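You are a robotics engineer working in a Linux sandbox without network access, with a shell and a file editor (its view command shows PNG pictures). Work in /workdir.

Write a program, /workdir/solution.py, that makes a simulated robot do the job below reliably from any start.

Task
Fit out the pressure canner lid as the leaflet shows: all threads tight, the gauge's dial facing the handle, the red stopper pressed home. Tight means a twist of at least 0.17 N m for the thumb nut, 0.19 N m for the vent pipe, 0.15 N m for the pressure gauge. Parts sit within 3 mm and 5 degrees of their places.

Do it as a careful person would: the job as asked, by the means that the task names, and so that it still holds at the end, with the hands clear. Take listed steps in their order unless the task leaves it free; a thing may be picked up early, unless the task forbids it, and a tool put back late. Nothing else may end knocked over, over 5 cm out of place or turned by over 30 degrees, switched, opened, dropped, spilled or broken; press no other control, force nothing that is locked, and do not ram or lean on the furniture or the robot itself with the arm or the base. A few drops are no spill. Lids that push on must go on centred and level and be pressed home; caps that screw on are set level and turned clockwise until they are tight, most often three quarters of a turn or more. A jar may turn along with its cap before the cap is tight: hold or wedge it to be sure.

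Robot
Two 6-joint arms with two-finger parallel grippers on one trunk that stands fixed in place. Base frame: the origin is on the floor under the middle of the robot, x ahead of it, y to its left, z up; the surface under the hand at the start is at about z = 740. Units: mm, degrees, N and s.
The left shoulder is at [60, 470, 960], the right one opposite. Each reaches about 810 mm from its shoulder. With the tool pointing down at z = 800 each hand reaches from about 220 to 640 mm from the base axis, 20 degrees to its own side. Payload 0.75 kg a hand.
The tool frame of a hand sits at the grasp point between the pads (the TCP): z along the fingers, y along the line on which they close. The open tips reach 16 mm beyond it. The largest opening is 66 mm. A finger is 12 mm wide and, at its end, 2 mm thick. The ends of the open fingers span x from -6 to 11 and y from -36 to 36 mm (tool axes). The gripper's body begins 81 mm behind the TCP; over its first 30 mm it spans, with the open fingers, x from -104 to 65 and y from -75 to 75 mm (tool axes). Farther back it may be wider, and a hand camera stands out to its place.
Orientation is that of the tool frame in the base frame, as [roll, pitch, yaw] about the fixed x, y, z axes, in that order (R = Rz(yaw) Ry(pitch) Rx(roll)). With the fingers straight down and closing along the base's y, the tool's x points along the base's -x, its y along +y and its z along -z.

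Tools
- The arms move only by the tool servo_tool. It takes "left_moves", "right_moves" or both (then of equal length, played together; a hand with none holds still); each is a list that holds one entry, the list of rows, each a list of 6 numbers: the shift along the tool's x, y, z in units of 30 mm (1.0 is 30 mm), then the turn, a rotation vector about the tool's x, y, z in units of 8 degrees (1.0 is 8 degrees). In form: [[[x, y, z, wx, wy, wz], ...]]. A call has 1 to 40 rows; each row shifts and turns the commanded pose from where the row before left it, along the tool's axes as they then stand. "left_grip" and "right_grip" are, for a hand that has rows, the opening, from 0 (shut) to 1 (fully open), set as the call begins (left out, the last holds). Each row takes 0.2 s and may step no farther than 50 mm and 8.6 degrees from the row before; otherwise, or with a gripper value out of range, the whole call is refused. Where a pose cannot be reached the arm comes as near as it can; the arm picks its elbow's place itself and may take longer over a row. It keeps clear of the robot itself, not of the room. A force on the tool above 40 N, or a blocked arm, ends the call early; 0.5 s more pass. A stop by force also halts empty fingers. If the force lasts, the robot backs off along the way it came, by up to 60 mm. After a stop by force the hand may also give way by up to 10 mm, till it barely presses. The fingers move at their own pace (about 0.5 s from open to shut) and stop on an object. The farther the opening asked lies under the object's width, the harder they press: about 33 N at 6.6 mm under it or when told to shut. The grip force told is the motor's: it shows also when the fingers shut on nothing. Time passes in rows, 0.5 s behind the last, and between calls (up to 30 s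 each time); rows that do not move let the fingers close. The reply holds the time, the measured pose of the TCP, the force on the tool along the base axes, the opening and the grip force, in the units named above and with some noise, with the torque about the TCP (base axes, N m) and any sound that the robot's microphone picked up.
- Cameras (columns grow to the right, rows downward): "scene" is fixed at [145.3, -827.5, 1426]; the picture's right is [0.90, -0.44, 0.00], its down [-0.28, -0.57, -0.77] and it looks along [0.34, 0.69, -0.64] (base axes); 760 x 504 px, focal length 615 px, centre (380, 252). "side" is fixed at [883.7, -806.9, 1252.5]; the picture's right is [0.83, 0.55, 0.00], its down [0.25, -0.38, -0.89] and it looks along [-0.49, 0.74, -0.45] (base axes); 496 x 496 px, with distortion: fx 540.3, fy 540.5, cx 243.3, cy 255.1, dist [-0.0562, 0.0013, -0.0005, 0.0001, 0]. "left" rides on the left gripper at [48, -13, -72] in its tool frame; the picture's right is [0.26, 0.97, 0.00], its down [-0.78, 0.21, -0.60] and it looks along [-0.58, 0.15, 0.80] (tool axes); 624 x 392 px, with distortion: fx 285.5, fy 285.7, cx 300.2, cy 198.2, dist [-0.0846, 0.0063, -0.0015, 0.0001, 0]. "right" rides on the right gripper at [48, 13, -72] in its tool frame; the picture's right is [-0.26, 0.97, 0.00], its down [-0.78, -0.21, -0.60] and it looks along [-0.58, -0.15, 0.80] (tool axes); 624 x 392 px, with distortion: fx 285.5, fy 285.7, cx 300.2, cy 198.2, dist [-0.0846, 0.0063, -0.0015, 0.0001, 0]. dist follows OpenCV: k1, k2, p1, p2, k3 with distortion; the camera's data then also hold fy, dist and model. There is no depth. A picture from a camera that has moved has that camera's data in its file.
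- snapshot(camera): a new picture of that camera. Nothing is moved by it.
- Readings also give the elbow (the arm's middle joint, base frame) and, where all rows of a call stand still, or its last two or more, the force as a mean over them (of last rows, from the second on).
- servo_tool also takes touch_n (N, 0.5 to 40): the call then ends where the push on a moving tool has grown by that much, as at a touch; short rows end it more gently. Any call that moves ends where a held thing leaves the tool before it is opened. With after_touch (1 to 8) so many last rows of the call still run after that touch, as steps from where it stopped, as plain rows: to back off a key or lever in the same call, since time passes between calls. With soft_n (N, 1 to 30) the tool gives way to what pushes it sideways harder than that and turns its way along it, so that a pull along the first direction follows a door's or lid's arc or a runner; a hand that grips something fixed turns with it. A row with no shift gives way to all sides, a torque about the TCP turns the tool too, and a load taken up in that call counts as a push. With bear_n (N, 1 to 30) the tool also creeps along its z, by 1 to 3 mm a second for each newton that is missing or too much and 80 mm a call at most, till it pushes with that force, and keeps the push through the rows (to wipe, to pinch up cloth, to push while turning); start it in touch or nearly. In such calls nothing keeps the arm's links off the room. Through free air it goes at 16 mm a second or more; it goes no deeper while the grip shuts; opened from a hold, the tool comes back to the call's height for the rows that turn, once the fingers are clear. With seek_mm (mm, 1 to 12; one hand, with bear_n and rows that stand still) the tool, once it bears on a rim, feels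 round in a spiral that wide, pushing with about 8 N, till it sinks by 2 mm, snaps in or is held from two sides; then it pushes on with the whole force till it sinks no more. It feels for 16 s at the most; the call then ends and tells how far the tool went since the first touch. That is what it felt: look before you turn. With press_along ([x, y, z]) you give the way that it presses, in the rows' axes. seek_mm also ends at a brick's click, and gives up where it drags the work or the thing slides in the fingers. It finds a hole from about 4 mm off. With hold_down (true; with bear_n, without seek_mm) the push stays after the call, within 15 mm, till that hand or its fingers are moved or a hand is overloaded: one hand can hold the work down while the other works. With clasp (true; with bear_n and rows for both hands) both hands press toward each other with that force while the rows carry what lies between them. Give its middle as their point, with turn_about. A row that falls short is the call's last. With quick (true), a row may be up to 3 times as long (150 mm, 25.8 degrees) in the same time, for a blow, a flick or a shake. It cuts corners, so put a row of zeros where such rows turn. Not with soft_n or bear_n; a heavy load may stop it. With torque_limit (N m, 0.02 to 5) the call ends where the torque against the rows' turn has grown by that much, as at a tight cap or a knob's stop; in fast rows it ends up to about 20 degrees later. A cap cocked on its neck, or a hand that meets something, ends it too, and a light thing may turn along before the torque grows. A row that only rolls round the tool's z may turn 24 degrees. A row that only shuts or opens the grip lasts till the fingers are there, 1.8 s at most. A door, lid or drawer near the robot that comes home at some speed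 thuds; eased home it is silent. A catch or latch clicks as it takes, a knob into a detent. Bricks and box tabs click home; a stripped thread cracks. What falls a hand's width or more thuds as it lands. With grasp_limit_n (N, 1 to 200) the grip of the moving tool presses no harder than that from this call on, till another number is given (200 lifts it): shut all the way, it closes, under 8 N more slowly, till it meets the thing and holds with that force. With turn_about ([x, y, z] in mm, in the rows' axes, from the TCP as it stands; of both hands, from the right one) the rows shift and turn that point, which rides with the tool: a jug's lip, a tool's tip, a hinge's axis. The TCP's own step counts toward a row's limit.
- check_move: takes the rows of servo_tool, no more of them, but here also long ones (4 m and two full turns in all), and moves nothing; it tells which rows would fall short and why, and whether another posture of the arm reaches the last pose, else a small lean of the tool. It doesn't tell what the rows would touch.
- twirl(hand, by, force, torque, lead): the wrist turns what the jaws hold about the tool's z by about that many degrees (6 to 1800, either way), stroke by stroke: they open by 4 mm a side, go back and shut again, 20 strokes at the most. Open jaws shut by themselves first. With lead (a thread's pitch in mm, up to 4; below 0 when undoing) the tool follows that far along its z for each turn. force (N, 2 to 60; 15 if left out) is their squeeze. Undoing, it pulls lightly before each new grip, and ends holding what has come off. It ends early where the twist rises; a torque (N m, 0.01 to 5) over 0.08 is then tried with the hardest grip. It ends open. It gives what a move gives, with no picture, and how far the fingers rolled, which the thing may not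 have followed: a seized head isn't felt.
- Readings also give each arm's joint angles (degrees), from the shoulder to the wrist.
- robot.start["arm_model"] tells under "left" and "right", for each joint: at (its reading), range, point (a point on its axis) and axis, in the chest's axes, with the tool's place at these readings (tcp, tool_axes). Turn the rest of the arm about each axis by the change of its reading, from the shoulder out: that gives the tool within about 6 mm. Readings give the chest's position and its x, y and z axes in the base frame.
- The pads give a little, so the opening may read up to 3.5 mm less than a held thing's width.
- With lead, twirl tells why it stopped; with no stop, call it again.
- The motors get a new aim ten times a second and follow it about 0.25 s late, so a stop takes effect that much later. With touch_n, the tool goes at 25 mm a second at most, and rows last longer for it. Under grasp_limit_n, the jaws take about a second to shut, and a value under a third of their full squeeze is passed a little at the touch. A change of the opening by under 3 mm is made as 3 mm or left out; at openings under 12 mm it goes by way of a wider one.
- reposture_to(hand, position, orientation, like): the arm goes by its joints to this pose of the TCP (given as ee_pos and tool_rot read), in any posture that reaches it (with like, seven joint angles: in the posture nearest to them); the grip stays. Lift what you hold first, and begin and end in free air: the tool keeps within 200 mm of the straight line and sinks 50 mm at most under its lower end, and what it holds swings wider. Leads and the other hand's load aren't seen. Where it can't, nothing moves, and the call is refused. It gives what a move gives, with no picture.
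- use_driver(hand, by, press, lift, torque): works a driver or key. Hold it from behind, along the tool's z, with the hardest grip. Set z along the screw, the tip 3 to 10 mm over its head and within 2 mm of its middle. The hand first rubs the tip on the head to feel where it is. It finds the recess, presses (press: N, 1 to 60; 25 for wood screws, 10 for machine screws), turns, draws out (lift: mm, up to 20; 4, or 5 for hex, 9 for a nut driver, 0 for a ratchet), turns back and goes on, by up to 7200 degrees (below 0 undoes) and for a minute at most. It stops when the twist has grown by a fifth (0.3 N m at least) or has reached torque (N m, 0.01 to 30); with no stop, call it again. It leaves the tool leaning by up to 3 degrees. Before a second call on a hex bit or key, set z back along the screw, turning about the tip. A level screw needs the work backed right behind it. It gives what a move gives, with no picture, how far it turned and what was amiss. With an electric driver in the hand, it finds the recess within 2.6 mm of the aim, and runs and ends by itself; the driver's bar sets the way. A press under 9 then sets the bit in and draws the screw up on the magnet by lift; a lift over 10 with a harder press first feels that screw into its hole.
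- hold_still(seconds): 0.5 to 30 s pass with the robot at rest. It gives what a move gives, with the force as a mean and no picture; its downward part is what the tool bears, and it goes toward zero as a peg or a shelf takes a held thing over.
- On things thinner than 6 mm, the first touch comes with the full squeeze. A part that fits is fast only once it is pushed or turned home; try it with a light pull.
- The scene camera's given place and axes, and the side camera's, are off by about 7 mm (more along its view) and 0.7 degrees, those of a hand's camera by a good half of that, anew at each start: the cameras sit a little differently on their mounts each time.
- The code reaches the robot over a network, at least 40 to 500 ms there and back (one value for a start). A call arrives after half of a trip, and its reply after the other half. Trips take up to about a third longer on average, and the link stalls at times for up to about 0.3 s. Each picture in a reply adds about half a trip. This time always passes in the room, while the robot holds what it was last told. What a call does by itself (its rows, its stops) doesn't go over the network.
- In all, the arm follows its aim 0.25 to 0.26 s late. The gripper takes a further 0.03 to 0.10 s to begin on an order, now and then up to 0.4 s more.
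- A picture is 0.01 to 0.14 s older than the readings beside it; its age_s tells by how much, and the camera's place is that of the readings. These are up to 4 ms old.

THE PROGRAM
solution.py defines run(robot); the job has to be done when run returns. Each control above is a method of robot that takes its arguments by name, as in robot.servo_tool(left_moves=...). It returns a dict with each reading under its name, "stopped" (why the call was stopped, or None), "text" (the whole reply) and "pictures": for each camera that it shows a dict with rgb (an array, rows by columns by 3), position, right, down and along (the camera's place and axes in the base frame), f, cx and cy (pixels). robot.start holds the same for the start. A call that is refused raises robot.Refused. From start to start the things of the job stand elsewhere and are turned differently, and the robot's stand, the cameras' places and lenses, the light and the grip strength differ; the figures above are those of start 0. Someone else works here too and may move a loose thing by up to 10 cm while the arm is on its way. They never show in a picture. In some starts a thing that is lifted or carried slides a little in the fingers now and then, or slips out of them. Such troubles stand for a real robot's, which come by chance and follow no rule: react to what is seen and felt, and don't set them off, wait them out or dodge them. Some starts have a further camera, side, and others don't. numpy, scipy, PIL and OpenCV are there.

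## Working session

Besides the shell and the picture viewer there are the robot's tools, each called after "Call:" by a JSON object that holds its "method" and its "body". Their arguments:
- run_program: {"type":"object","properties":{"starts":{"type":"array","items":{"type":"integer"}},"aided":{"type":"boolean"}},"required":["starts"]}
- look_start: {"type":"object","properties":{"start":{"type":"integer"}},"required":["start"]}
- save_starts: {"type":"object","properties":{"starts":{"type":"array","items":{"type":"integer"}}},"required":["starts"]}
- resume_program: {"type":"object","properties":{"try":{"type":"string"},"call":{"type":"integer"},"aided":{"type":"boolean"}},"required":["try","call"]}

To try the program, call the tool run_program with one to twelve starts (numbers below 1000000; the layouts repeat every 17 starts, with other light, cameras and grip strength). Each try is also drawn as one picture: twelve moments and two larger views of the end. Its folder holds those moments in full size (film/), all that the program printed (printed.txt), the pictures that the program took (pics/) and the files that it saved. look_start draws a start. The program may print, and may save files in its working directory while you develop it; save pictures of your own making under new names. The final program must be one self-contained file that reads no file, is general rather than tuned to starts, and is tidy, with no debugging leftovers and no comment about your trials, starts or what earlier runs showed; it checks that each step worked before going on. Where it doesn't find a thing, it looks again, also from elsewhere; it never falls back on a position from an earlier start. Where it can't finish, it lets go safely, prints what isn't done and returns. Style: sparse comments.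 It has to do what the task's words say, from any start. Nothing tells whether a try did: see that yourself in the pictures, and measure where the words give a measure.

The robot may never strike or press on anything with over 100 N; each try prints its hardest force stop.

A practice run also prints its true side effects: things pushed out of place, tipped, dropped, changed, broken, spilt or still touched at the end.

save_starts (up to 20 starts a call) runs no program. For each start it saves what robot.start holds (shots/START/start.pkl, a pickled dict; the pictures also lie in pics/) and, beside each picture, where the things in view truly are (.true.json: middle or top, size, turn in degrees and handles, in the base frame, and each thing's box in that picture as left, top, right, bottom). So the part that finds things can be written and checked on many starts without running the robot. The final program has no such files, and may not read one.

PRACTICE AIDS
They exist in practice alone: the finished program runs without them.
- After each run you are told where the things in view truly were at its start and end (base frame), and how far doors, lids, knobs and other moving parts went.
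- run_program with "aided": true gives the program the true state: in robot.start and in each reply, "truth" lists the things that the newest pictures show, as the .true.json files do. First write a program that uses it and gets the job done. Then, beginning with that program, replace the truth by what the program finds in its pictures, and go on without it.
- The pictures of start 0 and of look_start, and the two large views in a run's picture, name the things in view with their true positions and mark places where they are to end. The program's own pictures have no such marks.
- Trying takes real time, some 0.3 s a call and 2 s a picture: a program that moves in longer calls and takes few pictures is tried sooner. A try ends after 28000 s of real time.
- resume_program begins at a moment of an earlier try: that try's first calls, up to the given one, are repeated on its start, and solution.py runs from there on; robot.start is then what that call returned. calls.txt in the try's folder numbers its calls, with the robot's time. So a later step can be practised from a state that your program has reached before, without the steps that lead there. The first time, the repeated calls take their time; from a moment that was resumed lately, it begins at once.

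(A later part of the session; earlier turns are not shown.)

```bash
cd /workdir; ls -la . src dev | head -100; cat src/a_base.py src/b_calib.py
```

```text
.:
total 72
drwxr-xr-x  9 agent agent  4096 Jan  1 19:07 .
drwxr-xr-x 22 root  root   4096 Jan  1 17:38 ..
drwxr-xr-x  3 agent agent  4096 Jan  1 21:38 dev
drwxr-xr-x  2 agent agent  4096 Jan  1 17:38 pics
drwxr-xr-x 33 agent agent  4096 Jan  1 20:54 runs
drwxr-xr-x 19 agent agent  4096 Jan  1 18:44 shots
-rw-r--r--  1 agent agent 35530 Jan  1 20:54 solution.py
drwxr-xr-x  2 agent agent  4096 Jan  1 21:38 src
drwxr-xr-x  3 agent agent  4096 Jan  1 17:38 start0
drwxr-xr-x  2 agent agent  4096 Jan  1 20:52 v

dev:
total 216
drwxr-xr-x 3 agent agent 4096 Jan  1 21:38 .
drwxr-xr-x 9 agent agent 4096 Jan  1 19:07 ..
-rw-r--r-- 1 agent agent 1416 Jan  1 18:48 base0.py
-rw-r--r-- 1 agent agent  421 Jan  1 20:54 cal7.py
-rw-r--r-- 1 agent agent  533 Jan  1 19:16 cal_7.pkl
-rw-r--r-- 1 agent agent 1043 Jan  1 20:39 cal_all.py
-rw-r--r-- 1 agent agent  593 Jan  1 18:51 cam.py
drwxr-xr-x 2 agent agent 4096 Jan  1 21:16 data
-rw-r--r-- 1 agent agent 1546 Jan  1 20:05 e10.py
-rw-r--r-- 1 agent agent  571 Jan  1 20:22 e11.py
-rw-r--r-- 1 agent agent  797 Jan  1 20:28 e12.py
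-rw-r--r-- 1 agent agent 1438 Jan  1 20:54 e13.py
-rw-r--r-- 1 agent agent 2744 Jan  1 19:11 e5.py
-rw-r--r-- 1 agent agent 1826 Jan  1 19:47 e6.py
-rw-r--r-- 1 agent agent  559 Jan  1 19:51 e7.py
-rw-r--r-- 1 agent agent  784 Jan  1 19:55 e8.py
-rw-r--r-- 1 agent agent  828 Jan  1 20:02 e9.py
-rw-r--r-- 1 agent agent 1973 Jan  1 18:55 fit1.py
-rw-r--r-- 1 agent agent 1207 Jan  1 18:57 kin.py
-rw-r--r-- 1 agent agent 6213 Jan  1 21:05 lib.py
-rwxr-xr-x 1 agent agent  131 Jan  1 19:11 mk.sh
-rw-r--r-- 1 agent agent  600 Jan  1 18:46 mont.py
-rwxr-xr-x 1 agent agent  208 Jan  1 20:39 par.sh
-rw-r--r-- 1 agent agent  821 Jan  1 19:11 rec.py
-rw-r--r-- 1 agent agent 4933 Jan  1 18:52 sfm.py
-rw-r--r-- 1 agent agent 1032 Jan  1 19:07 t1.py
-rw-r--r-- 1 agent agent 1007 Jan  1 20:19 t10.py
-rw-r--r-- 1 agent agent  769 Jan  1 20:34 t11.py
-rw-r--r-- 1 agent agent  895 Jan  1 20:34 t12.py
-rw-r--r-- 1 agent agent 1854 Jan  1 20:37 t13.py
-rw-r--r-- 1 agent agent 1907 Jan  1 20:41 t14.py
-rw-r--r-- 1 agent agent  810 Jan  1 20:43 t15.py
-rw-r--r-- 1 agent agent 2576 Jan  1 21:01 t16.py
-rw-r--r-- 1 agent agent  719 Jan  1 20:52 t17.py
-rw-r--r-- 1 agent agent  957 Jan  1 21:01 t18.py
-rw-r--r-- 1 agent agent 1149 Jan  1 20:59 t19.py
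-rw-r--r-- 1 agent agent 1011 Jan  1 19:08 t2.py
-rw-r--r-- 1 agent agent 1418 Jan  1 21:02 t20.py
-rw-r--r-- 1 agent agent  520 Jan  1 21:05 t21.py
-rw-r--r-- 1 agent agent 1334 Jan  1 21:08 t22.py
-rw-r--r-- 1 agent agent  418 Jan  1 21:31 t23.py
-rw-r--r-- 1 agent agent 1146 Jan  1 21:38 t24.py
-rw-r--r-- 1 agent agent  645 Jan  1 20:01 t3.py
-rw-r--r-- 1 agent agent  796 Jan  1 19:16 t4.py
-rw-r--r-- 1 agent agent 2852 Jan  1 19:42 t5.py
-rw-r--r-- 1 agent agent 2841 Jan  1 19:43 t6.py
-rw-r--r-- 1 agent agent 1242 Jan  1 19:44 t7.py
-rw-r--r-- 1 agent agent 1596 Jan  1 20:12 t8.py
-rw-r--r-- 1 agent agent 3267 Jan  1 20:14 t9.py
-rw-r--r-- 1 agent agent  509 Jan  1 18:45 truth.py
-rw-r--r-- 1 agent agent 4538 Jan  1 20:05 x.py

src:
total 88
drwxr-xr-x 2 agent agent  4096 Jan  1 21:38 .
drwxr-xr-x 9 agent agent  4096 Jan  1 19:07 ..
-rw-r--r-- 1 agent agent  5901 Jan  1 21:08 a_base.py
-rw-r--r-- 1 agent agent 10701 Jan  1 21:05 b_calib.py
-rw-r--r-- 1 agent agent  7711 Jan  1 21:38 c_arm.py
-rw-r--r-- 1 agent agent  8925 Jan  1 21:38 d_shapes.py
-rw-r--r-- 1 agent agent  4580 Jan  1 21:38 e_parts.py
-rw-r--r-- 1 agent agent 10872 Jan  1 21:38 f_finder.py
-rw-r--r-- 1 agent agent  5910 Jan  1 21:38 g_scene.py
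-rw-r--r-- 1 agent agent  8951 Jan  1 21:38 h_plan.py
"""Fits out a pressure canner lid with two arms. Lengths in mm, angles in degrees."""
import copy
import functools
import itertools

import cv2
import numpy as np
from scipy import ndimage, sparse
from scipy.spatial import ConvexHull
from scipy.spatial.transform import Rotation

HANDS = ('left', 'right')
EX, EY, EZ = np.eye(3)
TABLE_Z, BOARD_Z = 740.0, 750.0


class Trouble(Exception):
    """A step did not work."""


# ---------------------------------------------------------------- geometry

def unit(v):
    v = np.asarray(v, float)
    return v / np.maximum(np.linalg.norm(v, axis=-1, keepdims=True), 1e-12)


def norm(v):
    return float(np.linalg.norm(v))


def cross(a, b):
    return np.array([a[1] * b[2] - a[2] * b[1], a[2] * b[0] - a[0] * b[2], a[0] * b[1] - a[1] * b[0]])


def skew(v):
    s = np.zeros(v.shape[:-1] + (3, 3))
    s[..., 2, 1], s[..., 0, 2], s[..., 1, 0] = v[..., 0], v[..., 1], v[..., 2]
    return s - np.swapaxes(s, -1, -2)


def rot(vector):
    vector = np.radians(np.asarray(vector, float))
    if vector.ndim == 1:
        return cv2.Rodrigues(vector)[0]
    return Rotation.from_rotvec(vector.reshape(-1, 3)).as_matrix().reshape(*vector.shape, 3)


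def rotvec(matrix):
    return Rotation.from_matrix(matrix).as_rotvec(degrees=True)


def wrap(angle, period=360.0):
    return (angle + period / 2) % period - period / 2


def heading(v):
    return float(np.degrees(np.arctan2(v[1], v[0])))


def bearing(angle):
    return np.array([np.cos(np.radians(angle)), np.sin(np.radians(angle)), 0.0])


def angle_between(a, b):
    return float(np.degrees(np.arccos(np.clip(unit(a) @ unit(b), -1, 1))))


def pose(position=(0, 0, 0), rotation=np.eye(3)):
    t = np.zeros(np.broadcast_shapes(np.shape(position)[:-1], np.shape(rotation)[:-2]) + (4, 4))
    t[..., :3, :3], t[..., :3, 3], t[..., 3, 3] = rotation, position, 1
    return t


def spun(angle):
    return pose(rotation=rot(np.multiply.outer(angle, EZ)))


def inverse(t):
    return np.linalg.inv(t)


def apply(t, points):
    """Points carried by one pose, or by each of many."""
    shift = t[:3, 3] if t.ndim == 2 else t[..., None, :3, 3]
    return np.asarray(points, float) @ np.swapaxes(t[..., :3, :3], -1, -2) + shift


def shifted(t, by):
    return pose(by) @ t


def turned(t, vector, about):
    return pose(about, rot(vector)) @ pose(-np.asarray(about, float)) @ t


def blend(a, b, share):
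    turn = rotvec(b[:3, :3] @ a[:3, :3].T)
    return pose(a[:3, 3] + share * (b[:3, 3] - a[:3, 3]), rot(share * turn) @ a[:3, :3])


def upright(t):
    return pose(t[:3, 3]) @ spun(heading(t[:3, 0]))


def tilt(t):
    return angle_between(t[:3, 2], EZ)


def turn_between(a, b):
    return norm(rotvec(a[:3, :3] @ b[:3, :3].T))


def frame_along(z, x=EX):
    """A rotation with this z axis and its x axis as near to x as can be."""
    z = unit(z)
    y = cross(z, x)
    y = unit(y if norm(y) > 1e-6 else cross(z, EY))
    return np.column_stack([cross(y, z), y, z])


def pointing_down(facing, lean=0.0):
    """Tool axes: the camera looks toward `facing`, and the fingers lean that way by `lean`."""
    return rot(facing * EZ) @ rot(-lean * EY) @ np.diag([-1.0, 1.0, -1.0])


# ---------------------------------------------------------------- kinematics

UPPER_ARM = np.array([59.55, 0.0, 300.0])
FOREARM, HAND_LENGTH = 300.0, 199.7
JOINT_LOW = np.array([-165.0, -95.0, 22.0, -148.0, 14.0, -168.0])
JOINT_HIGH = np.array([165.0, 68.0, 152.0, 148.0, 122.0, 168.0])


class Chain:
    """The six joints of one arm."""

    def __init__(self, hand):
        self.side = 1.0 if hand == 'left' else -1.0
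        self.shoulder = np.array([60.0, 470.0 * self.side, 960.0])
        roll = -self.side * EZ
        self.axes = np.array([roll, EY, EY, roll, EY, roll])
        self.links = np.array([0 * EZ, UPPER_ARM, 0 * EZ, FOREARM * EZ, 0 * EZ, HAND_LENGTH * EZ])

    def frames(self, q):
        """The tool's pose, and a point and the axis of each joint."""
        r, p, points, axes = np.eye(3), self.shoulder, [], []
        for angle, axis, link in zip(q, self.axes, self.links):
            points.append(p)
            axes.append(r @ axis)
            r = r @ rot(angle * axis)
            p = p + r @ link
        return pose(p, r), np.array(points), np.array(axes)

    def forward(self, q):
        return self.frames(q)[0]

    def solve(self, tool):
        """Joint angles for one pose or many, elbow up; beyond its length, those of the stretched arm."""
        x, y, z = np.moveaxis(tool[..., :3, 3] - HAND_LENGTH * tool[..., :3, 2] - self.shoulder, -1, 0)
        upper, offset = norm(UPPER_ARM), np.arctan2(UPPER_ARM[0], UPPER_ARM[2])
        cosine = np.clip((x * x + y * y + z * z - upper ** 2 - FOREARM ** 2) / (2 * upper * FOREARM), -1, 1)
        bend = np.arccos(cosine)
        lift = np.arctan2(np.hypot(x, y), z) - np.arctan2(FOREARM * np.sin(bend), upper + FOREARM * cosine)
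        waist, shoulder, elbow = np.degrees([np.arctan2(y, x), lift - offset, bend + offset])
        r = rot(np.multiply.outer(-shoulder - elbow, EY)) @ rot(np.multiply.outer(-waist, EZ)) @ tool[..., :3, :3]
        forearm, pitch, roll = np.degrees([np.arctan2(r[..., 1, 2], r[..., 0, 2]), np.arccos(r[..., 2, 2].clip(-1, 1)),
                                           np.arctan2(r[..., 2, 1], -r[..., 2, 0])])
        return np.stack([-self.side * waist, shoulder, elbow, -self.side * forearm, pitch, -self.side * roll], -1)

    def gravity(self, q):
        """The joints' torques (N m) under the arm's own weight, roughly."""
        tool, points, axes = self.frames(q)
        masses = [(0.8, (points[1] + points[2]) / 2, 1), (0.8, (points[2] + points[4]) / 2, 2),
                  (0.9, points[4] + 75 * tool[:3, 2], 5)]
        return np.array([sum(cross(c - points[j], -9.8e-3 * m * EZ) @ axes[j] for m, c, last in masses if j <= last)
                         for j in range(6)])


# ---------------------------------------------------------------- cameras and calibration

CAMERA_MOUNT = {'left': pose([48.35, -12.85, -72.3], rot([-31.17, -23.98, 72.40])),
                'right': pose([48.35, 12.85, -72.3], rot([-25.68, -33.38, 100.87]))}


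class ArmModel:
    """Where an arm's tool and camera truly are, given its motor readings."""

    # joint offsets, joint sag per N m, shift and turn of the camera on its mount, shift of the shoulder
    SPREAD = np.array([1.5, 1, 1, 3, 3, 3, 1e-3, 0.02, 0.03, 0.1, 0.2, 1e-3, 5, 5, 5, 0.45, 0.45, 0.45, 2, 2, 2])

    def __init__(self, hand):
        self.hand, self.chain, self.values = hand, Chain(hand), np.zeros(len(self.SPREAD))
        self.camera_offset, self.grey = np.zeros(3), np.zeros(3)

    def true_angles(self, q):
        return q + self.values[:6] + self.values[6:12] * self.chain.gravity(q)

    def tool(self, q):
        return shifted(self.chain.forward(self.true_angles(q)), self.values[18:])

    def mount(self):
        nominal = CAMERA_MOUNT[self.hand]
        return pose(nominal[:3, 3] + self.values[12:15], rot(self.values[15:18]) @ nominal[:3, :3])

    def motor_angles(self, tool):
        """The readings at which the tool is truly at this pose."""
        q = self.chain.solve(shifted(tool, -self.values[18:]))
        return q - self.values[:6] - self.values[6:12] * self.chain.gravity(q)

    def strain(self, tools):
        """For each pose: 0 well within the joints' ranges, more near their ends, infinite beyond."""
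        q = self.chain.solve(shifted(tools, -self.values[18:])) - self.values[:6]
        room = np.minimum(q - JOINT_LOW, JOINT_HIGH - q) / [20, 8, 35, 30, 15, 25]
        return np.where(room.min(-1) < 0, np.inf, ((1 - room).clip(0) ** 2).sum(-1))

    def camera_slopes(self, q):
        """The camera's pose, and how it turns (rad) and shifts with each of the values."""
        tool, points, axes = self.chain.frames(self.true_angles(q))
        camera = tool @ self.mount()
        joints = np.radians(np.vstack([axes.T, np.cross(axes, camera[:3, 3] - points).T]))
        none = np.zeros((3, 3))
        mount = np.block([[none, np.radians(tool[:3, :3]), none], [tool[:3, :3], none, np.eye(3)]])
        return shifted(camera, self.values[18:]), np.hstack([joints, joints * self.chain.gravity(q), mount])


class View:
    """One picture of a hand's camera, with the readings that belong to it."""

    def __init__(self, picture, model, opening):
        self.rgb, self.model, self.opening = np.asarray(picture['rgb']), model, opening
        axes = Rotation.from_matrix(np.column_stack([picture[k] for k in ('right', 'down', 'along')])).as_matrix()
        self.given = pose(picture['position'], axes) @ inverse(CAMERA_MOUNT[model.hand])
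        self.matrix = np.array([[picture['f'], 0, picture['cx']], [0, picture.get('fy', picture['f']), picture['cy']],
                                [0, 0, 1.0]])
        self.dist = np.array(picture.get('dist', np.zeros(5)), float)
        self.shape = self.rgb.shape[:2]
        smooth = cv2.GaussianBlur(16 * np.sqrt(self.rgb.astype(np.float32)), (0, 0), 0.6)
        self.slope_x, self.slope_y = (cv2.Scharr(smooth, -1, dx, 1 - dx) / 32 for dx in (1, 0))
        self.faint, self.layers = 4.0, None
        self.clear = np.full(self.shape, 255, np.uint8)
        self.update()

    def update(self):
        self.q = self.model.chain.solve(shifted(self.given, -self.model.camera_offset))
        self.tool = self.model.tool(self.q)
        self.camera = self.tool @ self.model.mount()
        self.eye = self.camera[:3, 3]

    def project(self, points):
        """Pixels of points; those behind the camera or far beside it land outside the picture."""
        local = (np.asarray(points, float) - self.eye) @ self.camera[:3, :3]
        depth = np.maximum(local[..., 2], 1e-3)
        x, y = local[..., 0] / depth, local[..., 1] / depth
        r2 = np.minimum(x * x + y * y, 4.0)
        k1, k2, p1, p2, k3 = self.dist
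        gain = 1 + r2 * (k1 + r2 * (k2 + r2 * k3))
        xc, yc = np.clip(x, -2, 2), np.clip(y, -2, 2)
        u = x * gain + 2 * p1 * xc * yc + p2 * (r2 + 2 * xc * xc)
        v = y * gain + 2 * p2 * xc * yc + p1 * (r2 + 2 * yc * yc)
        return np.clip(np.stack([u, v], -1) * np.diag(self.matrix)[:2] + self.matrix[:2, 2], -5e3, 5e3)

    def shows(self, pixels):
        column, row = np.rint(pixels[..., 0]).astype(int), np.rint(pixels[..., 1]).astype(int)
        inside = (column > 1) & (column < self.shape[1] - 2) & (row > 1) & (row < self.shape[0] - 2)
        return inside & (self.clear[row * inside, column * inside] > 0)

    def undistort(self, pixels):
        pixels = np.asarray(pixels, float).reshape(-1, 1, 2)
        return cv2.undistortPointsIter(pixels, self.matrix, self.dist, None, None, (3, 20, 1e-6))[:, 0]

    def rays(self, pixels):
        flat = self.undistort(pixels)
        return unit(np.column_stack([flat, np.ones(len(flat))]) @ self.camera[:3, :3].T)

    def on_level(self, pixels, z):
        rays = self.rays(pixels)
        return self.eye + rays * ((z - self.eye[2]) / np.minimum(rays[:, 2], -1e-3))[:, None]


def feature_tracks(views, masks):
    """Points seen in three views or more: rough places, and rows of (view, point, x, y)."""
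    sift = cv2.SIFT_create(1200, contrastThreshold=0.015, enable_precise_upscale=True)
    found = []
    for view, mask in zip(views, masks):
        keys, marks = sift.detectAndCompute(cv2.cvtColor(view.rgb, cv2.COLOR_RGB2GRAY), mask.astype(np.uint8))
        if len(keys) < 10:
            found.append(None)
            continue
        pixels, spot = np.unique(np.array([k.pt for k in keys]), axis=0, return_inverse=True)
        marks = np.sqrt(marks / marks.sum(1, keepdims=True))
        found.append((view.undistort(pixels), view.rays(pixels), spot.ravel(), marks))
    parent = {}

    def root(a):
        while parent.setdefault(a, a) != a:
            a = parent[a]
        return a

    for i, j in itertools.combinations([k for k, f in enumerate(found) if f], 2):
        (flat_i, rays_i, spot_i, marks_i), (flat_j, rays_j, spot_j, marks_j) = found[i], found[j]
        plane = unit(np.cross(views[i].eye - views[j].eye, rays_i[spot_i]))
        alike = (marks_i @ marks_j.T) * (np.abs(plane @ rays_j[spot_j].T) < 0.2)
        rows, best = np.arange(len(alike)), alike.argmax(1)
        first, mutual = alike[rows, best], alike.argmax(0)[best] == rows
        alike[rows, best] = 0
        good = mutual & (1 - first < 0.6 * (1 - alike.max(1)))
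        a, b = spot_i[good], spot_j[best[good]]
        if len(a) < 14:
            continue
        _, keep = cv2.findEssentialMat(flat_i[a], flat_j[b], np.eye(3), cv2.RANSAC, 0.99, 0.003, 300)
        if keep is not None and keep.sum() >= max(12, 0.3 * len(a)):
            for m, n in zip(a[keep[:, 0] > 0], b[keep[:, 0] > 0]):
                parent[root((i, m))] = root((j, n))
    tracks = {}
    for node in list(parent):
        tracks.setdefault(root(node), []).append(node)
    points, seen = [], []
    for track in tracks.values():
        if len(track) < 3 or len({i for i, _ in track}) < len(track):
            continue
        rays, eyes = np.array([found[i][1][m] for i, m in track]), np.array([views[i].eye for i, _ in track])
        across = np.eye(3) - rays[:, :, None] * rays[:, None]
        if np.linalg.eigvalsh(across.mean(0))[0] < 0.004:
            continue
        point = np.linalg.solve(across.sum(0), np.einsum('nij,nj->i', across, eyes))
        if ((point - eyes) * rays).sum(1).min() > 80:
            seen += [(i, len(points), *found[i][0][m]) for i, m in track]
            points.append(point)
    return np.array(points), np.array(seen)


def adjust(views, points, seen, rounds=22):
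    """Fits both arm models and the points to the sightings. Returns the points and each sighting's miss (px)."""
    models = list(dict.fromkeys(v.model for v in views))
    size, count = len(ArmModel.SPREAD), len(views)
    which, point = seen[:, 0].astype(int), seen[:, 1].astype(int)
    play = np.zeros((count, 6))
    stiffness = 1 / np.r_[np.tile(ArmModel.SPREAD, len(models)), np.tile([4e-4] * 3 + [0.15] * 3, count)] ** 2
    focal, rows = views[0].matrix[0, 0], np.repeat(np.arange(2 * len(seen)), 9)
    columns = np.repeat(np.hstack([6 * which[:, None] + np.arange(6), 6 * count + 3 * point[:, None] + np.arange(3)]), 2, 0)
    for step in range(rounds):
        slopes = np.hstack([np.zeros((6 * count, size * len(models))), np.eye(6 * count)])
        cameras = np.zeros((count, 4, 4))
        for i, view in enumerate(views):
            k = size * models.index(view.model)
            camera, slopes[6 * i:6 * i + 6, k:k + size] = view.model.camera_slopes(view.q)
            cameras[i] = pose(camera[:3, 3] + play[i, 3:], rot(np.degrees(play[i, :3])) @ camera[:3, :3])
        offset, back = points[point] - cameras[which, :3, 3], cameras[which, :3, :3].transpose(0, 2, 1)
        local = np.einsum('nij,nj->ni', back, offset)
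        depth = np.maximum(local[:, 2:], 20)
        miss = focal * (local[:, :2] / depth - seen[:, 2:])
        length = np.linalg.norm(miss, axis=1)
        weight = 1 / (0.4 * np.sqrt(1 + (length / max(0.5, 12 * 0.75 ** step)) ** 2))
        lens = np.concatenate([np.eye(2) / depth[:, :, None], -(local[:, :2] / depth ** 2)[:, :, None]], 2)
        by_point = focal * weight[:, None, None] * lens @ back
        blocks = np.concatenate([by_point @ skew(offset), -by_point, by_point], 2)
        jacobian = sparse.csr_matrix((blocks.ravel(), (rows, columns.ravel())))
        by_camera, by_points = jacobian[:, :6 * count], jacobian[:, 6 * count:]
        own = np.tile(1e-5 * np.eye(3), (len(points), 1, 1))
        np.add.at(own, point, by_point.transpose(0, 2, 1) @ by_point)
        own = sparse.bsr_matrix((np.linalg.inv(own), np.arange(len(points)), np.arange(len(points) + 1)))
        shared, residual = by_camera.T @ by_points, (miss * weight[:, None]).ravel()
        pull = by_points.T @ residual
        normal = slopes.T @ (by_camera.T @ by_camera - shared @ own @ shared.T).toarray() @ slopes + np.diag(stiffness)
        drift = np.r_[np.ravel([m.values for m in models]), play.ravel()]
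        change = -np.linalg.solve(normal, slopes.T @ (by_camera.T @ residual - shared @ (own @ pull)) + stiffness * drift)
        points = points - (own @ (pull + shared.T @ (slopes @ change))).reshape(-1, 3)
        for k, model in enumerate(models):
            model.values = model.values + change[size * k:size * (k + 1)]
        play += change[size * len(models):].reshape(-1, 6)
    for view in views:
        view.update()
    return points, length, play, np.linalg.inv(normal)
```

```bash
cd /workdir; cat src/c_arm.py src/d_shapes.py src/e_parts.py
```

```text
# ---------------------------------------------------------------- moving an arm

FULL_OPENING = 66.0
STIFFNESS = np.array([0.75, 4.6, 4.0, 0.18, 0.65, 0.18])
SMALLEST_STEP = np.array([0.03, 0.06, 0.12, 0.08, 0.1, 0.2])


class Stopped(Trouble):
    """The robot ended a move early."""


class Friction:
    """How far each joint's aim must lead it: the middle and half-width of its dead band, learnt on the way."""

    def __init__(self, chain):
        self.chain = chain
        self.band = np.array([[0, 0.12], [0.55, 0.4], [0.1, 0.42], [0, 0.15], [-0.1, 0.25], [0, 0.22]])
        self.doubt = np.tile(np.diag([0.5, 0.3]), (6, 1, 1))

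    def lead(self, q, way):
        lead = self.band[:, 0] + way * self.band[:, 1]
        lead[1] += (0.06 * way[1] - 0.13) * self.chain.gravity(q)[1]
        return lead

    def travelled(self, distance):
        self.doubt[:, 0, 0] = np.minimum(self.doubt[:, 0, 0] + 0.02 + (distance / 300) ** 2, 1.0)
        self.doubt[:, 1, 1] = np.minimum(self.doubt[:, 1, 1] + 0.004 + (distance / 1200) ** 2, 0.3)

    def learn(self, q, way, lag):
        surprise = np.clip(lag - self.lead(q, way), -0.7, 0.7)
        for j in np.flatnonzero(way):
            seen = np.array([1.0, way[j]])
            gain = self.doubt[j] @ seen / (seen @ self.doubt[j] @ seen + 1)
            self.band[j] += gain * surprise[j]
            self.doubt[j] -= np.outer(gain, seen @ self.doubt[j])
        self.band[:, 1] = np.maximum(self.band[:, 1], 0.04)


class Arm:
    """Moves one arm to true poses."""

    def __init__(self, robot, hand):
        self.robot, self.hand, self.model = robot, hand, ArmModel(hand)
        self.chain, self.side = self.model.chain, self.model.chain.side
        self.friction = Friction(self.chain)
        self.read(robot.start)
        self.aim, self.aim_known = self.q.copy(), False

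    def read(self, reply):
        axes = Rotation.from_euler('xyz', reply[self.hand + '_tool_rot'], degrees=True).as_matrix()
        self.q = self.chain.solve(pose(reply[self.hand + '_ee_pos'], axes))
        self.opening, self.reply = float(reply[self.hand + '_grip_width']), reply
        self.force, self.torque = (np.array(reply[self.hand + name]) for name in ('_ft_force', '_ft_torque'))

    @property
    def tool(self):
        return self.model.tool(self.q)

    def look(self):
        reply = self.robot.snapshot(camera=self.hand)
        view = View(reply['pictures'][self.hand], self.model, self.opening)
        self.q = view.q
        return view

    def send(self, aims, opening=None, **options):
        """Plays the joints' aims as rows."""
        rows, last = [], self.chain.forward(self.aim)
        for aim in aims:
            goal = self.chain.forward(aim)
            step = inverse(last) @ goal
            shift, turn = norm(step[:3, 3]), rotvec(step[:3, :3])
            parts = int(max(shift / 49, norm(turn) / (23.5 if shift + norm(turn[:2]) < 1e-6 else 8.5))) + 1
            for target in [blend(last, goal, (k + 1) / parts) for k in range(parts)]:
                step, last = inverse(last) @ target, target
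                rows.append(np.r_[step[:3, 3] / 30, rotvec(step[:3, :3]) / 8].round(9).tolist())
        if opening is not None:
            options[self.hand + '_grip'] = float(np.clip(opening / FULL_OPENING, 0, 1))
        for k in range(0, len(rows), 40):
            self.read(self.robot.servo_tool(**{self.hand + '_moves': [rows[k:k + 40]]}, **options))
            if self.reply['stopped']:
                self.aim, self.aim_known = self.q.copy(), False
                raise Stopped(self.reply['stopped'])
        self.aim = np.array(aims[-1])

    def anchor(self):
        """In free air: sets the commanded pose, which a stop leaves uncertain."""
        aim = self.resting()
        goal = self.chain.forward(aim)
        try:
            self.read(self.robot.reposture_to(
                hand=self.hand, position=goal[:3, 3].tolist(), like=np.insert(aim, 2, 0).tolist(),
                orientation=Rotation.from_matrix(goal[:3, :3]).as_euler('xyz', degrees=True).tolist()))
        except self.robot.Refused:
            return
        self.aim, self.aim_known = aim, not self.reply['stopped']

    def resting(self):
        return self.q + self.friction.lead(self.q, np.zeros(6))

    def bend(self, q, force, twist=0.0):
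        """How far the aims must lead the soft joints for a force at the tool and a twist about the vertical."""
        tool, points, axes = self.chain.frames(q)
        return ((np.cross(tool[:3, 3] - points, force) / 1000 + twist * EZ) * axes).sum(1) / STIFFNESS

    def follow(self, path, opening=None, free=True, rest=0, extra=0.0, **options):
        """Runs through joint angles, one a row. Joints that need not move are left slack."""
        aims, start = [], self.tool
        last, way, run = self.q, np.zeros(6), np.zeros(6)
        for q in np.array(path):
            step = q - last
            moving = np.abs(step) > SMALLEST_STEP * np.where(np.sign(step) == way, 0, 1)
            run = np.where(moving, np.where(np.sign(step) == way, run, 0) + np.abs(step), run)
            way, last = np.where(moving, np.sign(step), way), np.where(moving, q, last)
            aims.append(last + self.friction.lead(last, way) + extra)
        self.send(aims + aims[-1:] * rest, opening, **options)
        self.friction.travelled(norm(self.tool[:3, 3] - start[:3, 3]))
        if free and self.aim_known:
            self.friction.learn(last, way * (run > 0.4) * (np.abs(step) < 2.5 + 3 * rest), self.aim - self.q)

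    def line(self, goal, pace=25.0, start=None):
        """Joint angles along a straight way of the tool."""
        start = self.tool if start is None else start
        step = inverse(start) @ goal
        parts = int(max(norm(step[:3, 3]) / pace, norm(rotvec(step[:3, :3])) / min(pace / 2, 7.5))) + 1
        path = np.array([self.model.motor_angles(blend(start, goal, (k + 1) / parts)) for k in range(parts)])
        if path[:, 2].min() < JOINT_LOW[2] - 8 or np.abs(np.diff(path, axis=0)).max(initial=0) > 60:
            raise Trouble('a pose is beyond the reach of the %s arm' % self.hand)
        return path

    def sweep(self, goal, pace=45.0, start=None):
        """Joint angles along a straight way of the joints."""
        start = self.q if start is None else start
        tools = [self.chain.forward(start + (goal - start) * share) for share in np.linspace(0, 1, 7)]
        steps = [inverse(a) @ b for a, b in zip(tools, tools[1:])]
        parts = int(6 * max(max(norm(s[:3, 3]) / pace, norm(rotvec(s[:3, :3])) / 7.8) for s in steps)) + 1
        return [start + (goal - start) * (k + 1) / parts for k in range(parts)]

    def move(self, goal, pace=25.0, opening=None, free=True, rest=0):
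        self.follow(self.line(goal, pace), opening, free, rest)

    def settle(self, goal, point=(0, 0, 0), within=0.8, height=2.0, tries=4):
        """Corrects until a point of the tool is where the goal has it."""
        for _ in range(tries):
            miss = apply(goal, point) - apply(self.tool, point)
            if norm(miss[:2]) < within and abs(miss[2]) < height and turn_between(goal, self.tool) < 1.5:
                return True
            self.move(goal, rest=1)
        return False

    def grip(self, opening, force=200.0):
        self.send([self.aim], opening, grasp_limit_n=force)
        return self.opening

    def relax(self):
        self.send([self.resting()])

    def roll(self, angle, pace=23.0):
        """Turns the wrist clockwise, as seen from behind the hand."""
        parts = int(abs(angle) / pace) + 1
        self.send([self.aim - self.side * angle * (k + 1) / parts * np.eye(6)[5] for k in range(parts)])


# ---------------------------------------------------------------- shapes, and fitting them to pictures

REACHES = (8, 6, 4, 3, 2, 2, 1.5)


class Solid:
    """A convex piece: its planes, and points along its edges with the two faces that meet there."""

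    def __init__(self, corners, tone=None, spacing=2.0):
        hull = ConvexHull(corners)
        self.corners, self.tone = hull.points[hull.vertices], tone
        self.planes = np.unique(hull.equations.round(5), axis=0)
        normals, edges = hull.equations[:, :3], []
        for face, k in itertools.product(range(len(normals)), range(3)):
            other = hull.neighbors[face, k]
            if other > face and normals[face] @ normals[other] < 0.99999:
                a, b = hull.points[np.delete(hull.simplices[face], k)]
                count = max(1, round(norm(b - a) / spacing))
                edges += [(a + (b - a) * (n + 0.5) / count, b - a, normals[face], normals[other]) for n in range(count)]
        self.points, tangents, self.first, self.second = np.array(edges).transpose(1, 0, 2)
        self.tangents, self.sharp = unit(tangents), (self.first * self.second).sum(1) < 0.8

    def moved(self, place):
        other = copy.copy(self)
        other.corners, other.points = apply(place, self.corners), apply(place, self.points)
        other.tangents, other.first, other.second = (v @ place[:3, :3].T for v in (self.tangents, self.first, self.second))
        other.planes = self.planes @ inverse(place)
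        return other

    def top(self, x, y):
        """The height of its upper side over a grid; 0 beside it."""
        high, low = np.full(x.shape, np.inf), np.zeros(x.shape)
        for a, b, c, d in self.planes:
            level = -(a * x + b * y + d) / (c if abs(c) > 1e-4 else 1e-4)
            high, low = (high, np.maximum(low, level)) if c < -1e-4 else (np.minimum(high, level), low)
        return np.where(high > low, high, 0)

    def hides(self, eye, points):
        start = self.planes[:, :3] @ eye + self.planes[:, 3] + 0.02
        end = points @ self.planes[:, :3].T + self.planes[:, 3] + 0.02
        crossing = start / np.where(start == end, 1e-9, start - end)
        enter = np.where(start >= end, crossing, 0).max(1)
        return enter < np.where(start < end, crossing, 1).min(1).clip(max=1) - 0.002


def lathed(profile, tone=None, place=np.eye(4), sides=32, spacing=2.0):
    """A solid turned about z from pairs of radius and height."""
    ring = np.array([bearing(360 * k / sides) for k in range(sides)]) * (1 + (np.pi / sides) ** 2 / 2)
    return Solid(apply(place, np.vstack([radius * ring + z * EZ for radius, z in profile])), tone, spacing)


def rod(radius, low, high, tone=None, at=(0, 0), **options):
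    return lathed([(radius, low), (radius, high)], tone, pose([*at, 0]), **options)


def block(x, y, z, tone=None, spacing=2.0):
    return Solid(np.array(list(itertools.product(x, y, z)), float), tone, spacing)


def moved(shape, place):
    return [solid.moved(place) for solid in shape]


def edge_points(shape):
    return np.vstack([solid.points for solid in shape])


def gap(shape, points):
    """How far, at least, the nearest point of each set lies outside a shape; below 0, inside."""
    return np.min([(points @ s.planes[:, :3].T + s.planes[:, 3]).max(-1).min(-1) for s in shape], 0)


def outline(shape, eye):
    """The edges of a shape that show from the eye: points, tangents, outward normals on a contour, and whose they are."""
    found = []
    for k, solid in enumerate(shape):
        toward = eye - solid.points
        first, second = (toward * solid.first).sum(1), (toward * solid.second).sum(1)
        contour = (first > 0) != (second > 0)
        shown = contour | (solid.sharp & (first > 0))
        outward = unit(solid.first + solid.second) * contour[:, None]
        found.append(np.column_stack([solid.points, solid.tangents, outward, np.full(len(shown), k)])[shown])
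    found = np.vstack(found)
    for k, solid in enumerate(shape):
        found = found[~solid.hides(eye, found[:, :3]) | (found[:, 9] == k)]
    return found[:, :3], found[:, 3:6], found[:, 6:9], found[:, 9].astype(int)


def sample(image, pixels):
    pixels = np.asarray(pixels, np.float32)
    if pixels.ndim == 2:
        return sample(image, pixels[:, None])[:, 0]
    return cv2.remap(image, pixels, None, cv2.INTER_LINEAR)


def edge_strength(view, pixels, normals, steps):
    at = pixels[:, None] + steps[:, None] * normals[:, None]
    gx, gy = sample(view.slope_x, at), sample(view.slope_y, at)
    nx, ny = normals[:, :1, None], normals[:, 1:, None]
    return np.sqrt(np.maximum(((gx * nx + gy * ny) ** 2 - (gx * ny - gy * nx) ** 2).sum(2), 0))


def edge_misses(shape, place, view, reach):
    """For each edge point in view: where it is, how its pixel moves across the edge, how far the nearest
    edge in the picture lies, and how clear that is."""
    points, tangents, outward, owner = outline(shape, apply(inverse(place), view.eye))
    points, tangents = apply(place, points), tangents @ place[:3, :3].T
    pixels = view.project(points)
    keep = view.shows(pixels)
    if keep.sum() < 4:
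        return np.zeros((0, 3)), np.zeros((0, 3)), np.zeros(0), np.zeros(0), np.zeros(0, int)
    points, tangents, pixels, owner = points[keep], tangents[keep], pixels[keep], owner[keep]
    slopes = (view.project(points[:, None] + 0.1 * np.eye(3)) - pixels[:, None]) / 0.1
    along = np.einsum('ni,nij->nj', tangents, slopes)
    normals = unit(along[:, ::-1] * [1, -1])
    steps = np.arange(-np.ceil(reach) - 1, np.ceil(reach) + 1.1, 1.0)
    strength = edge_strength(view, pixels, normals, steps)
    before, middle, after = strength[:, :-2], strength[:, 1:-1], strength[:, 2:]
    offsets = steps[1:-1] + 0.5 * (before - after) / np.minimum(before - 2 * middle + after, -1e-3)
    clear = middle ** 2 / (middle ** 2 + view.faint ** 2) * ((middle >= before) & (middle > after))
    best = (clear * np.exp(-(offsets / reach) ** 2)).argmax(1)
    rows = np.arange(len(best))
    return (points, np.einsum('nij,nj->ni', slopes, normals), np.clip(offsets[rows, best], -20, 20),
            clear[rows, best], owner)


def fit(shape, place, views, spread=(20, 20, 20, 20, 20, 20), reaches=REACHES, axes=np.eye(3)):
    """Moves a shape onto the edges in the views; spread is how far it may shift and turn on the given axes.
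    Returns the pose, the share of its edges that were found, and the covariance."""
    start, frame = place, np.kron(np.eye(2), axes)
    prior = frame @ np.diag(1 / np.square(spread)) @ frame.T
    for reach in reaches:
        found = [edge_misses(shape, place, view, reach) for view in views]
        points, slopes, misses, clear, _ = (np.concatenate(part) for part in zip(*found))
        if len(points) < 8:
            return start, 0.0, np.linalg.inv(prior)
        jacobian = np.hstack([slopes, np.radians(np.cross(points - place[:3, 3], slopes))])
        drift = np.r_[place[:3, 3] - start[:3, 3], rotvec(place[:3, :3] @ start[:3, :3].T)]
        step = np.zeros(6)
        for scale in (reach, reach / 2, reach / 3):
            weights = 0.5 * clear / (1 + ((misses - jacobian @ step) / scale) ** 2) ** 2
            normal = jacobian.T @ (weights[:, None] * jacobian) + prior
            step = np.linalg.solve(normal, jacobian.T @ (weights * misses) - prior @ drift)
        place = pose(place[:3, 3] + step[:3], rot(step[3:]) @ place[:3, :3])
    return place, float((clear * np.exp(-(misses - jacobian @ step) ** 2 / 2)).mean()), np.linalg.inv(normal)


def fingers(opening, travel=0.0):
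    """Both fingers at an opening, with the room that they need to open farther."""
    inner, outer = (lambda z: 0.096 * (15.7 - z)), (lambda z: travel / 2 + 3.3 + 0.306 * (15.7 - max(z, -60)))
    bulge = [(22.4 + 7.4 * np.cos(a), -52.2 + 7.4 * np.sin(a)) for a in np.radians(np.arange(-90, 61, 30))]
    outlines = [[(-3, 15.7), (7.7, 15.7), (25.9, -60), (-25.5, -60)], bulge + [(-15, -60), (19, -39)],
                [(-25.5, -60), (20, -60), (20, -81), (-31, -81)]]
    return [Solid([(x, side * (opening / 2 + y), z) for x, z in corners for y in (inner(z), outer(z))], 'dark', spacing)
            for side in (1, -1) for corners, spacing in zip(outlines, (3.0, 12.0, 15.0))]


def paint(view, shape, place, grow=0):
    """The pixels that a shape covers."""
    mask = np.zeros(view.shape, np.uint8)
    for solid in shape:
        points = apply(place, np.vstack([solid.corners, solid.points]))
        points = points[(points - view.eye) @ view.camera[:3, 2] > 8]
        if len(points) > 2:
            cv2.fillConvexPoly(mask, cv2.convexHull(np.rint(8 * view.project(points)).astype(np.int32)), 255, shift=3)
    return cv2.dilate(mask, cv2.getStructuringElement(cv2.MORPH_ELLIPSE, (2 * grow + 1,) * 2)) if grow else mask


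def mask_fingers(view, grow=4):
    view.clear = 255 - paint(view, fingers(view.opening), view.tool, grow)


# ---------------------------------------------------------------- the lid and its parts

# Each part's frame has its origin at the middle of its foot and z up, as it stands when fitted.
# The lid's x axis points to the gauge's port.
LID_RADIUS, LID_TOP, BOSS_TOP = 135.0, 36.3, 43.0
STUDS = [np.array([0.0, 58.0, 80.0]), np.array([0.0, -58.0, 80.0])]
GAUGE_PORT, VENT_PORT = np.array([76.0, 0.0, 55.5]), np.array([-72.0, 30.0, 55.5])
SAFETY_PORT = np.array([-66.0, -50.0, 46.0])


def mouth(radius, z, at=(0, 0)):
    return rod(radius, z - 0.06, z + 0.06, None, at, sides=20)


def port(at):
    return [rod(13.5, LID_TOP, BOSS_TOP, 'steel', at[:2]),
            lathed([(4.7, BOSS_TOP), (4.7, at[2] - 1), (4.0, at[2])], 'brass', pose([*at[:2], 0]), 20, 1.0)]


LID_BODY = [rod(LID_RADIUS, 0, 9, 'steel', sides=90, spacing=10),
            lathed([(127, 9), (108, LID_TOP)], 'steel', sides=90, spacing=50)]
LID_FITTINGS = [rod(12.9, LID_TOP, SAFETY_PORT[2], 'steel', SAFETY_PORT[:2]), mouth(5.8, SAFETY_PORT[2], SAFETY_PORT[:2]),
                *port(GAUGE_PORT), *port(VENT_PORT), *(rod(2.8, LID_TOP, s[2], 'steel', s[:2], sides=16) for s in STUDS)]
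LID = LID_BODY + LID_FITTINGS

BOARD = [block((-150, 150), (-110, 110), (-10, 0), 'board', 8.0)]
WASHER_STANDS = np.array([[-30.0, 30.0, 7.0], [-30.0, -30.0, 7.0]])
WASHER_RACK = [block((x - 17, x + 17), (y - 5, y + 5), (0, z)) for x, y, z in WASHER_STANDS] + [rod(10, 0, 9, at=(-100, 40))]
PEG = [rod(4.5, 0, 9, at=(95, -30))]


class Kind:
    """A kind of part.
    mark: a tone, and the height and size of a patch that has it.
    rests, leans: its tilts on level ground, and when it lies across a step.
    holds: where the fingers may close: middle, direction, width."""

    def __init__(self, name, count, shape, mark, rests, leans, holds, is_round=True):
        self.name, self.count, self.shape, self.holds = name, count, shape, holds
        self.rests, self.leans = rests, leans
        self.tone, self.mark, self.patch = mark[0], np.array([0, 0, mark[1]], float), mark[2]
        self.sure = {'blue': 1.2, 'red': 1.1}.get(self.tone, 0.9)
        self.points, self.round = edge_points(shape), is_round
        self.height = self.points[:, 2].max()
        self.middle = self.height / 2 * EZ
        self.spins = spun(np.arange(0.0, 360, 15 if is_round else 180))
        self.flip = pose(self.height * EZ, rot(180 * EY))

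    def attitudes(self, tilts):
        arm = np.linalg.norm(self.points - self.mark, axis=1).max()
        headings = np.linspace(0, 360, int(max(arm, 10)), endpoint=False)
        return [rot(h * EZ) @ rot(t * EY) for t in tilts for h in (headings if t % 180 or not self.round else [0])]


HANDLE = Kind('handle', 1, [block((-10.5, 10.5), (-49, 49), (24, 32), 'dark', 4.0),
                            *(rod(12, 0, 34, 'dark', s[:2]) for s in STUDS), *(mouth(3.3, 34, s[:2]) for s in STUDS)],
              ('dark', 26, 10), (0, 90, 180), (), [((0, y, 27.5), EX, 21) for y in (0, 30, -30)], is_round=False)
NUT = Kind('thumb nut', 2, [rod(12.2, 0, 13.4, 'brass'), rod(11.2, 13.4, 16, 'brass'), mouth(3.6, 0)],
           ('brass', 8, 7), (0, 90), (30,), [((0, 0, 8), EY, 24.4)])
WASHER = Kind('washer', 2, [rod(12.5, 0, 4, 'blue'), mouth(5.3, 0), mouth(5.3, 4)],
              ('blue', 3, 9), (0,), (25,), [((0, 0, 3), EY, 25)])
PIPE = Kind('vent pipe', 1, [rod(12.3, 0, 14.4, 'steel'), rod(4, 14.4, 43.5, 'steel', sides=20), mouth(6.0, 0)],
            ('steel', 10, 8), (0, 105), (88, 122), [((0, 0, 7.5), EY, 24.6)])
GAUGE = Kind('gauge', 1, [lathed([(26, -11), (28, -9), (28, 9), (26, 11)], 'steel', pose([0, 0, 46], rot(90 * EY)), 48, 4.0),
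                          lathed([(11.1, 0), (11.1, 14.6), (5.4, 20.3)], 'brass'), mouth(6.0, 0)],
             ('brass', 9, 7), (0, 90), (),
             [((0, 0, 50), EX, 22), ((0, 0, 46), EY, 56), ((0, 0, 7), EY, 22.2), ((0, 0, 7), EX, 22.2)], is_round=False)
STOPPER = Kind('stopper', 1, [lathed([(10.3, 8), (10.3, 16.2), (5, 18)], 'red'), rod(5.3, 0, 8, 'red', sides=20)],
               ('red', 12, 7), (0, 90, 180), (30, 62), [((0, 0, 13.5), EY, 20.6)])
REGULATOR = Kind('regulator', 1, [rod(18.9, 0, 5, 'steel'), rod(9.4, 5, 28, 'steel'),
                                  lathed([(9, 28), (9, 42.5), (7, 46)], 'dark')],
                 ('dark', 37, 5), (0, 104), (15,), [((0, 0, 22), EY, 18.8)])
RING = Kind('weight ring', 2, [rod(21, 0, 10, 'brass', sides=48), mouth(10.6, 0), mouth(10.6, 10)],
            ('brass', 7, 14), (0,), (22,), [((0, 0, 6), EY, 42)])
KINDS = [HANDLE, GAUGE, RING, REGULATOR, NUT, WASHER, STOPPER, PIPE]
```

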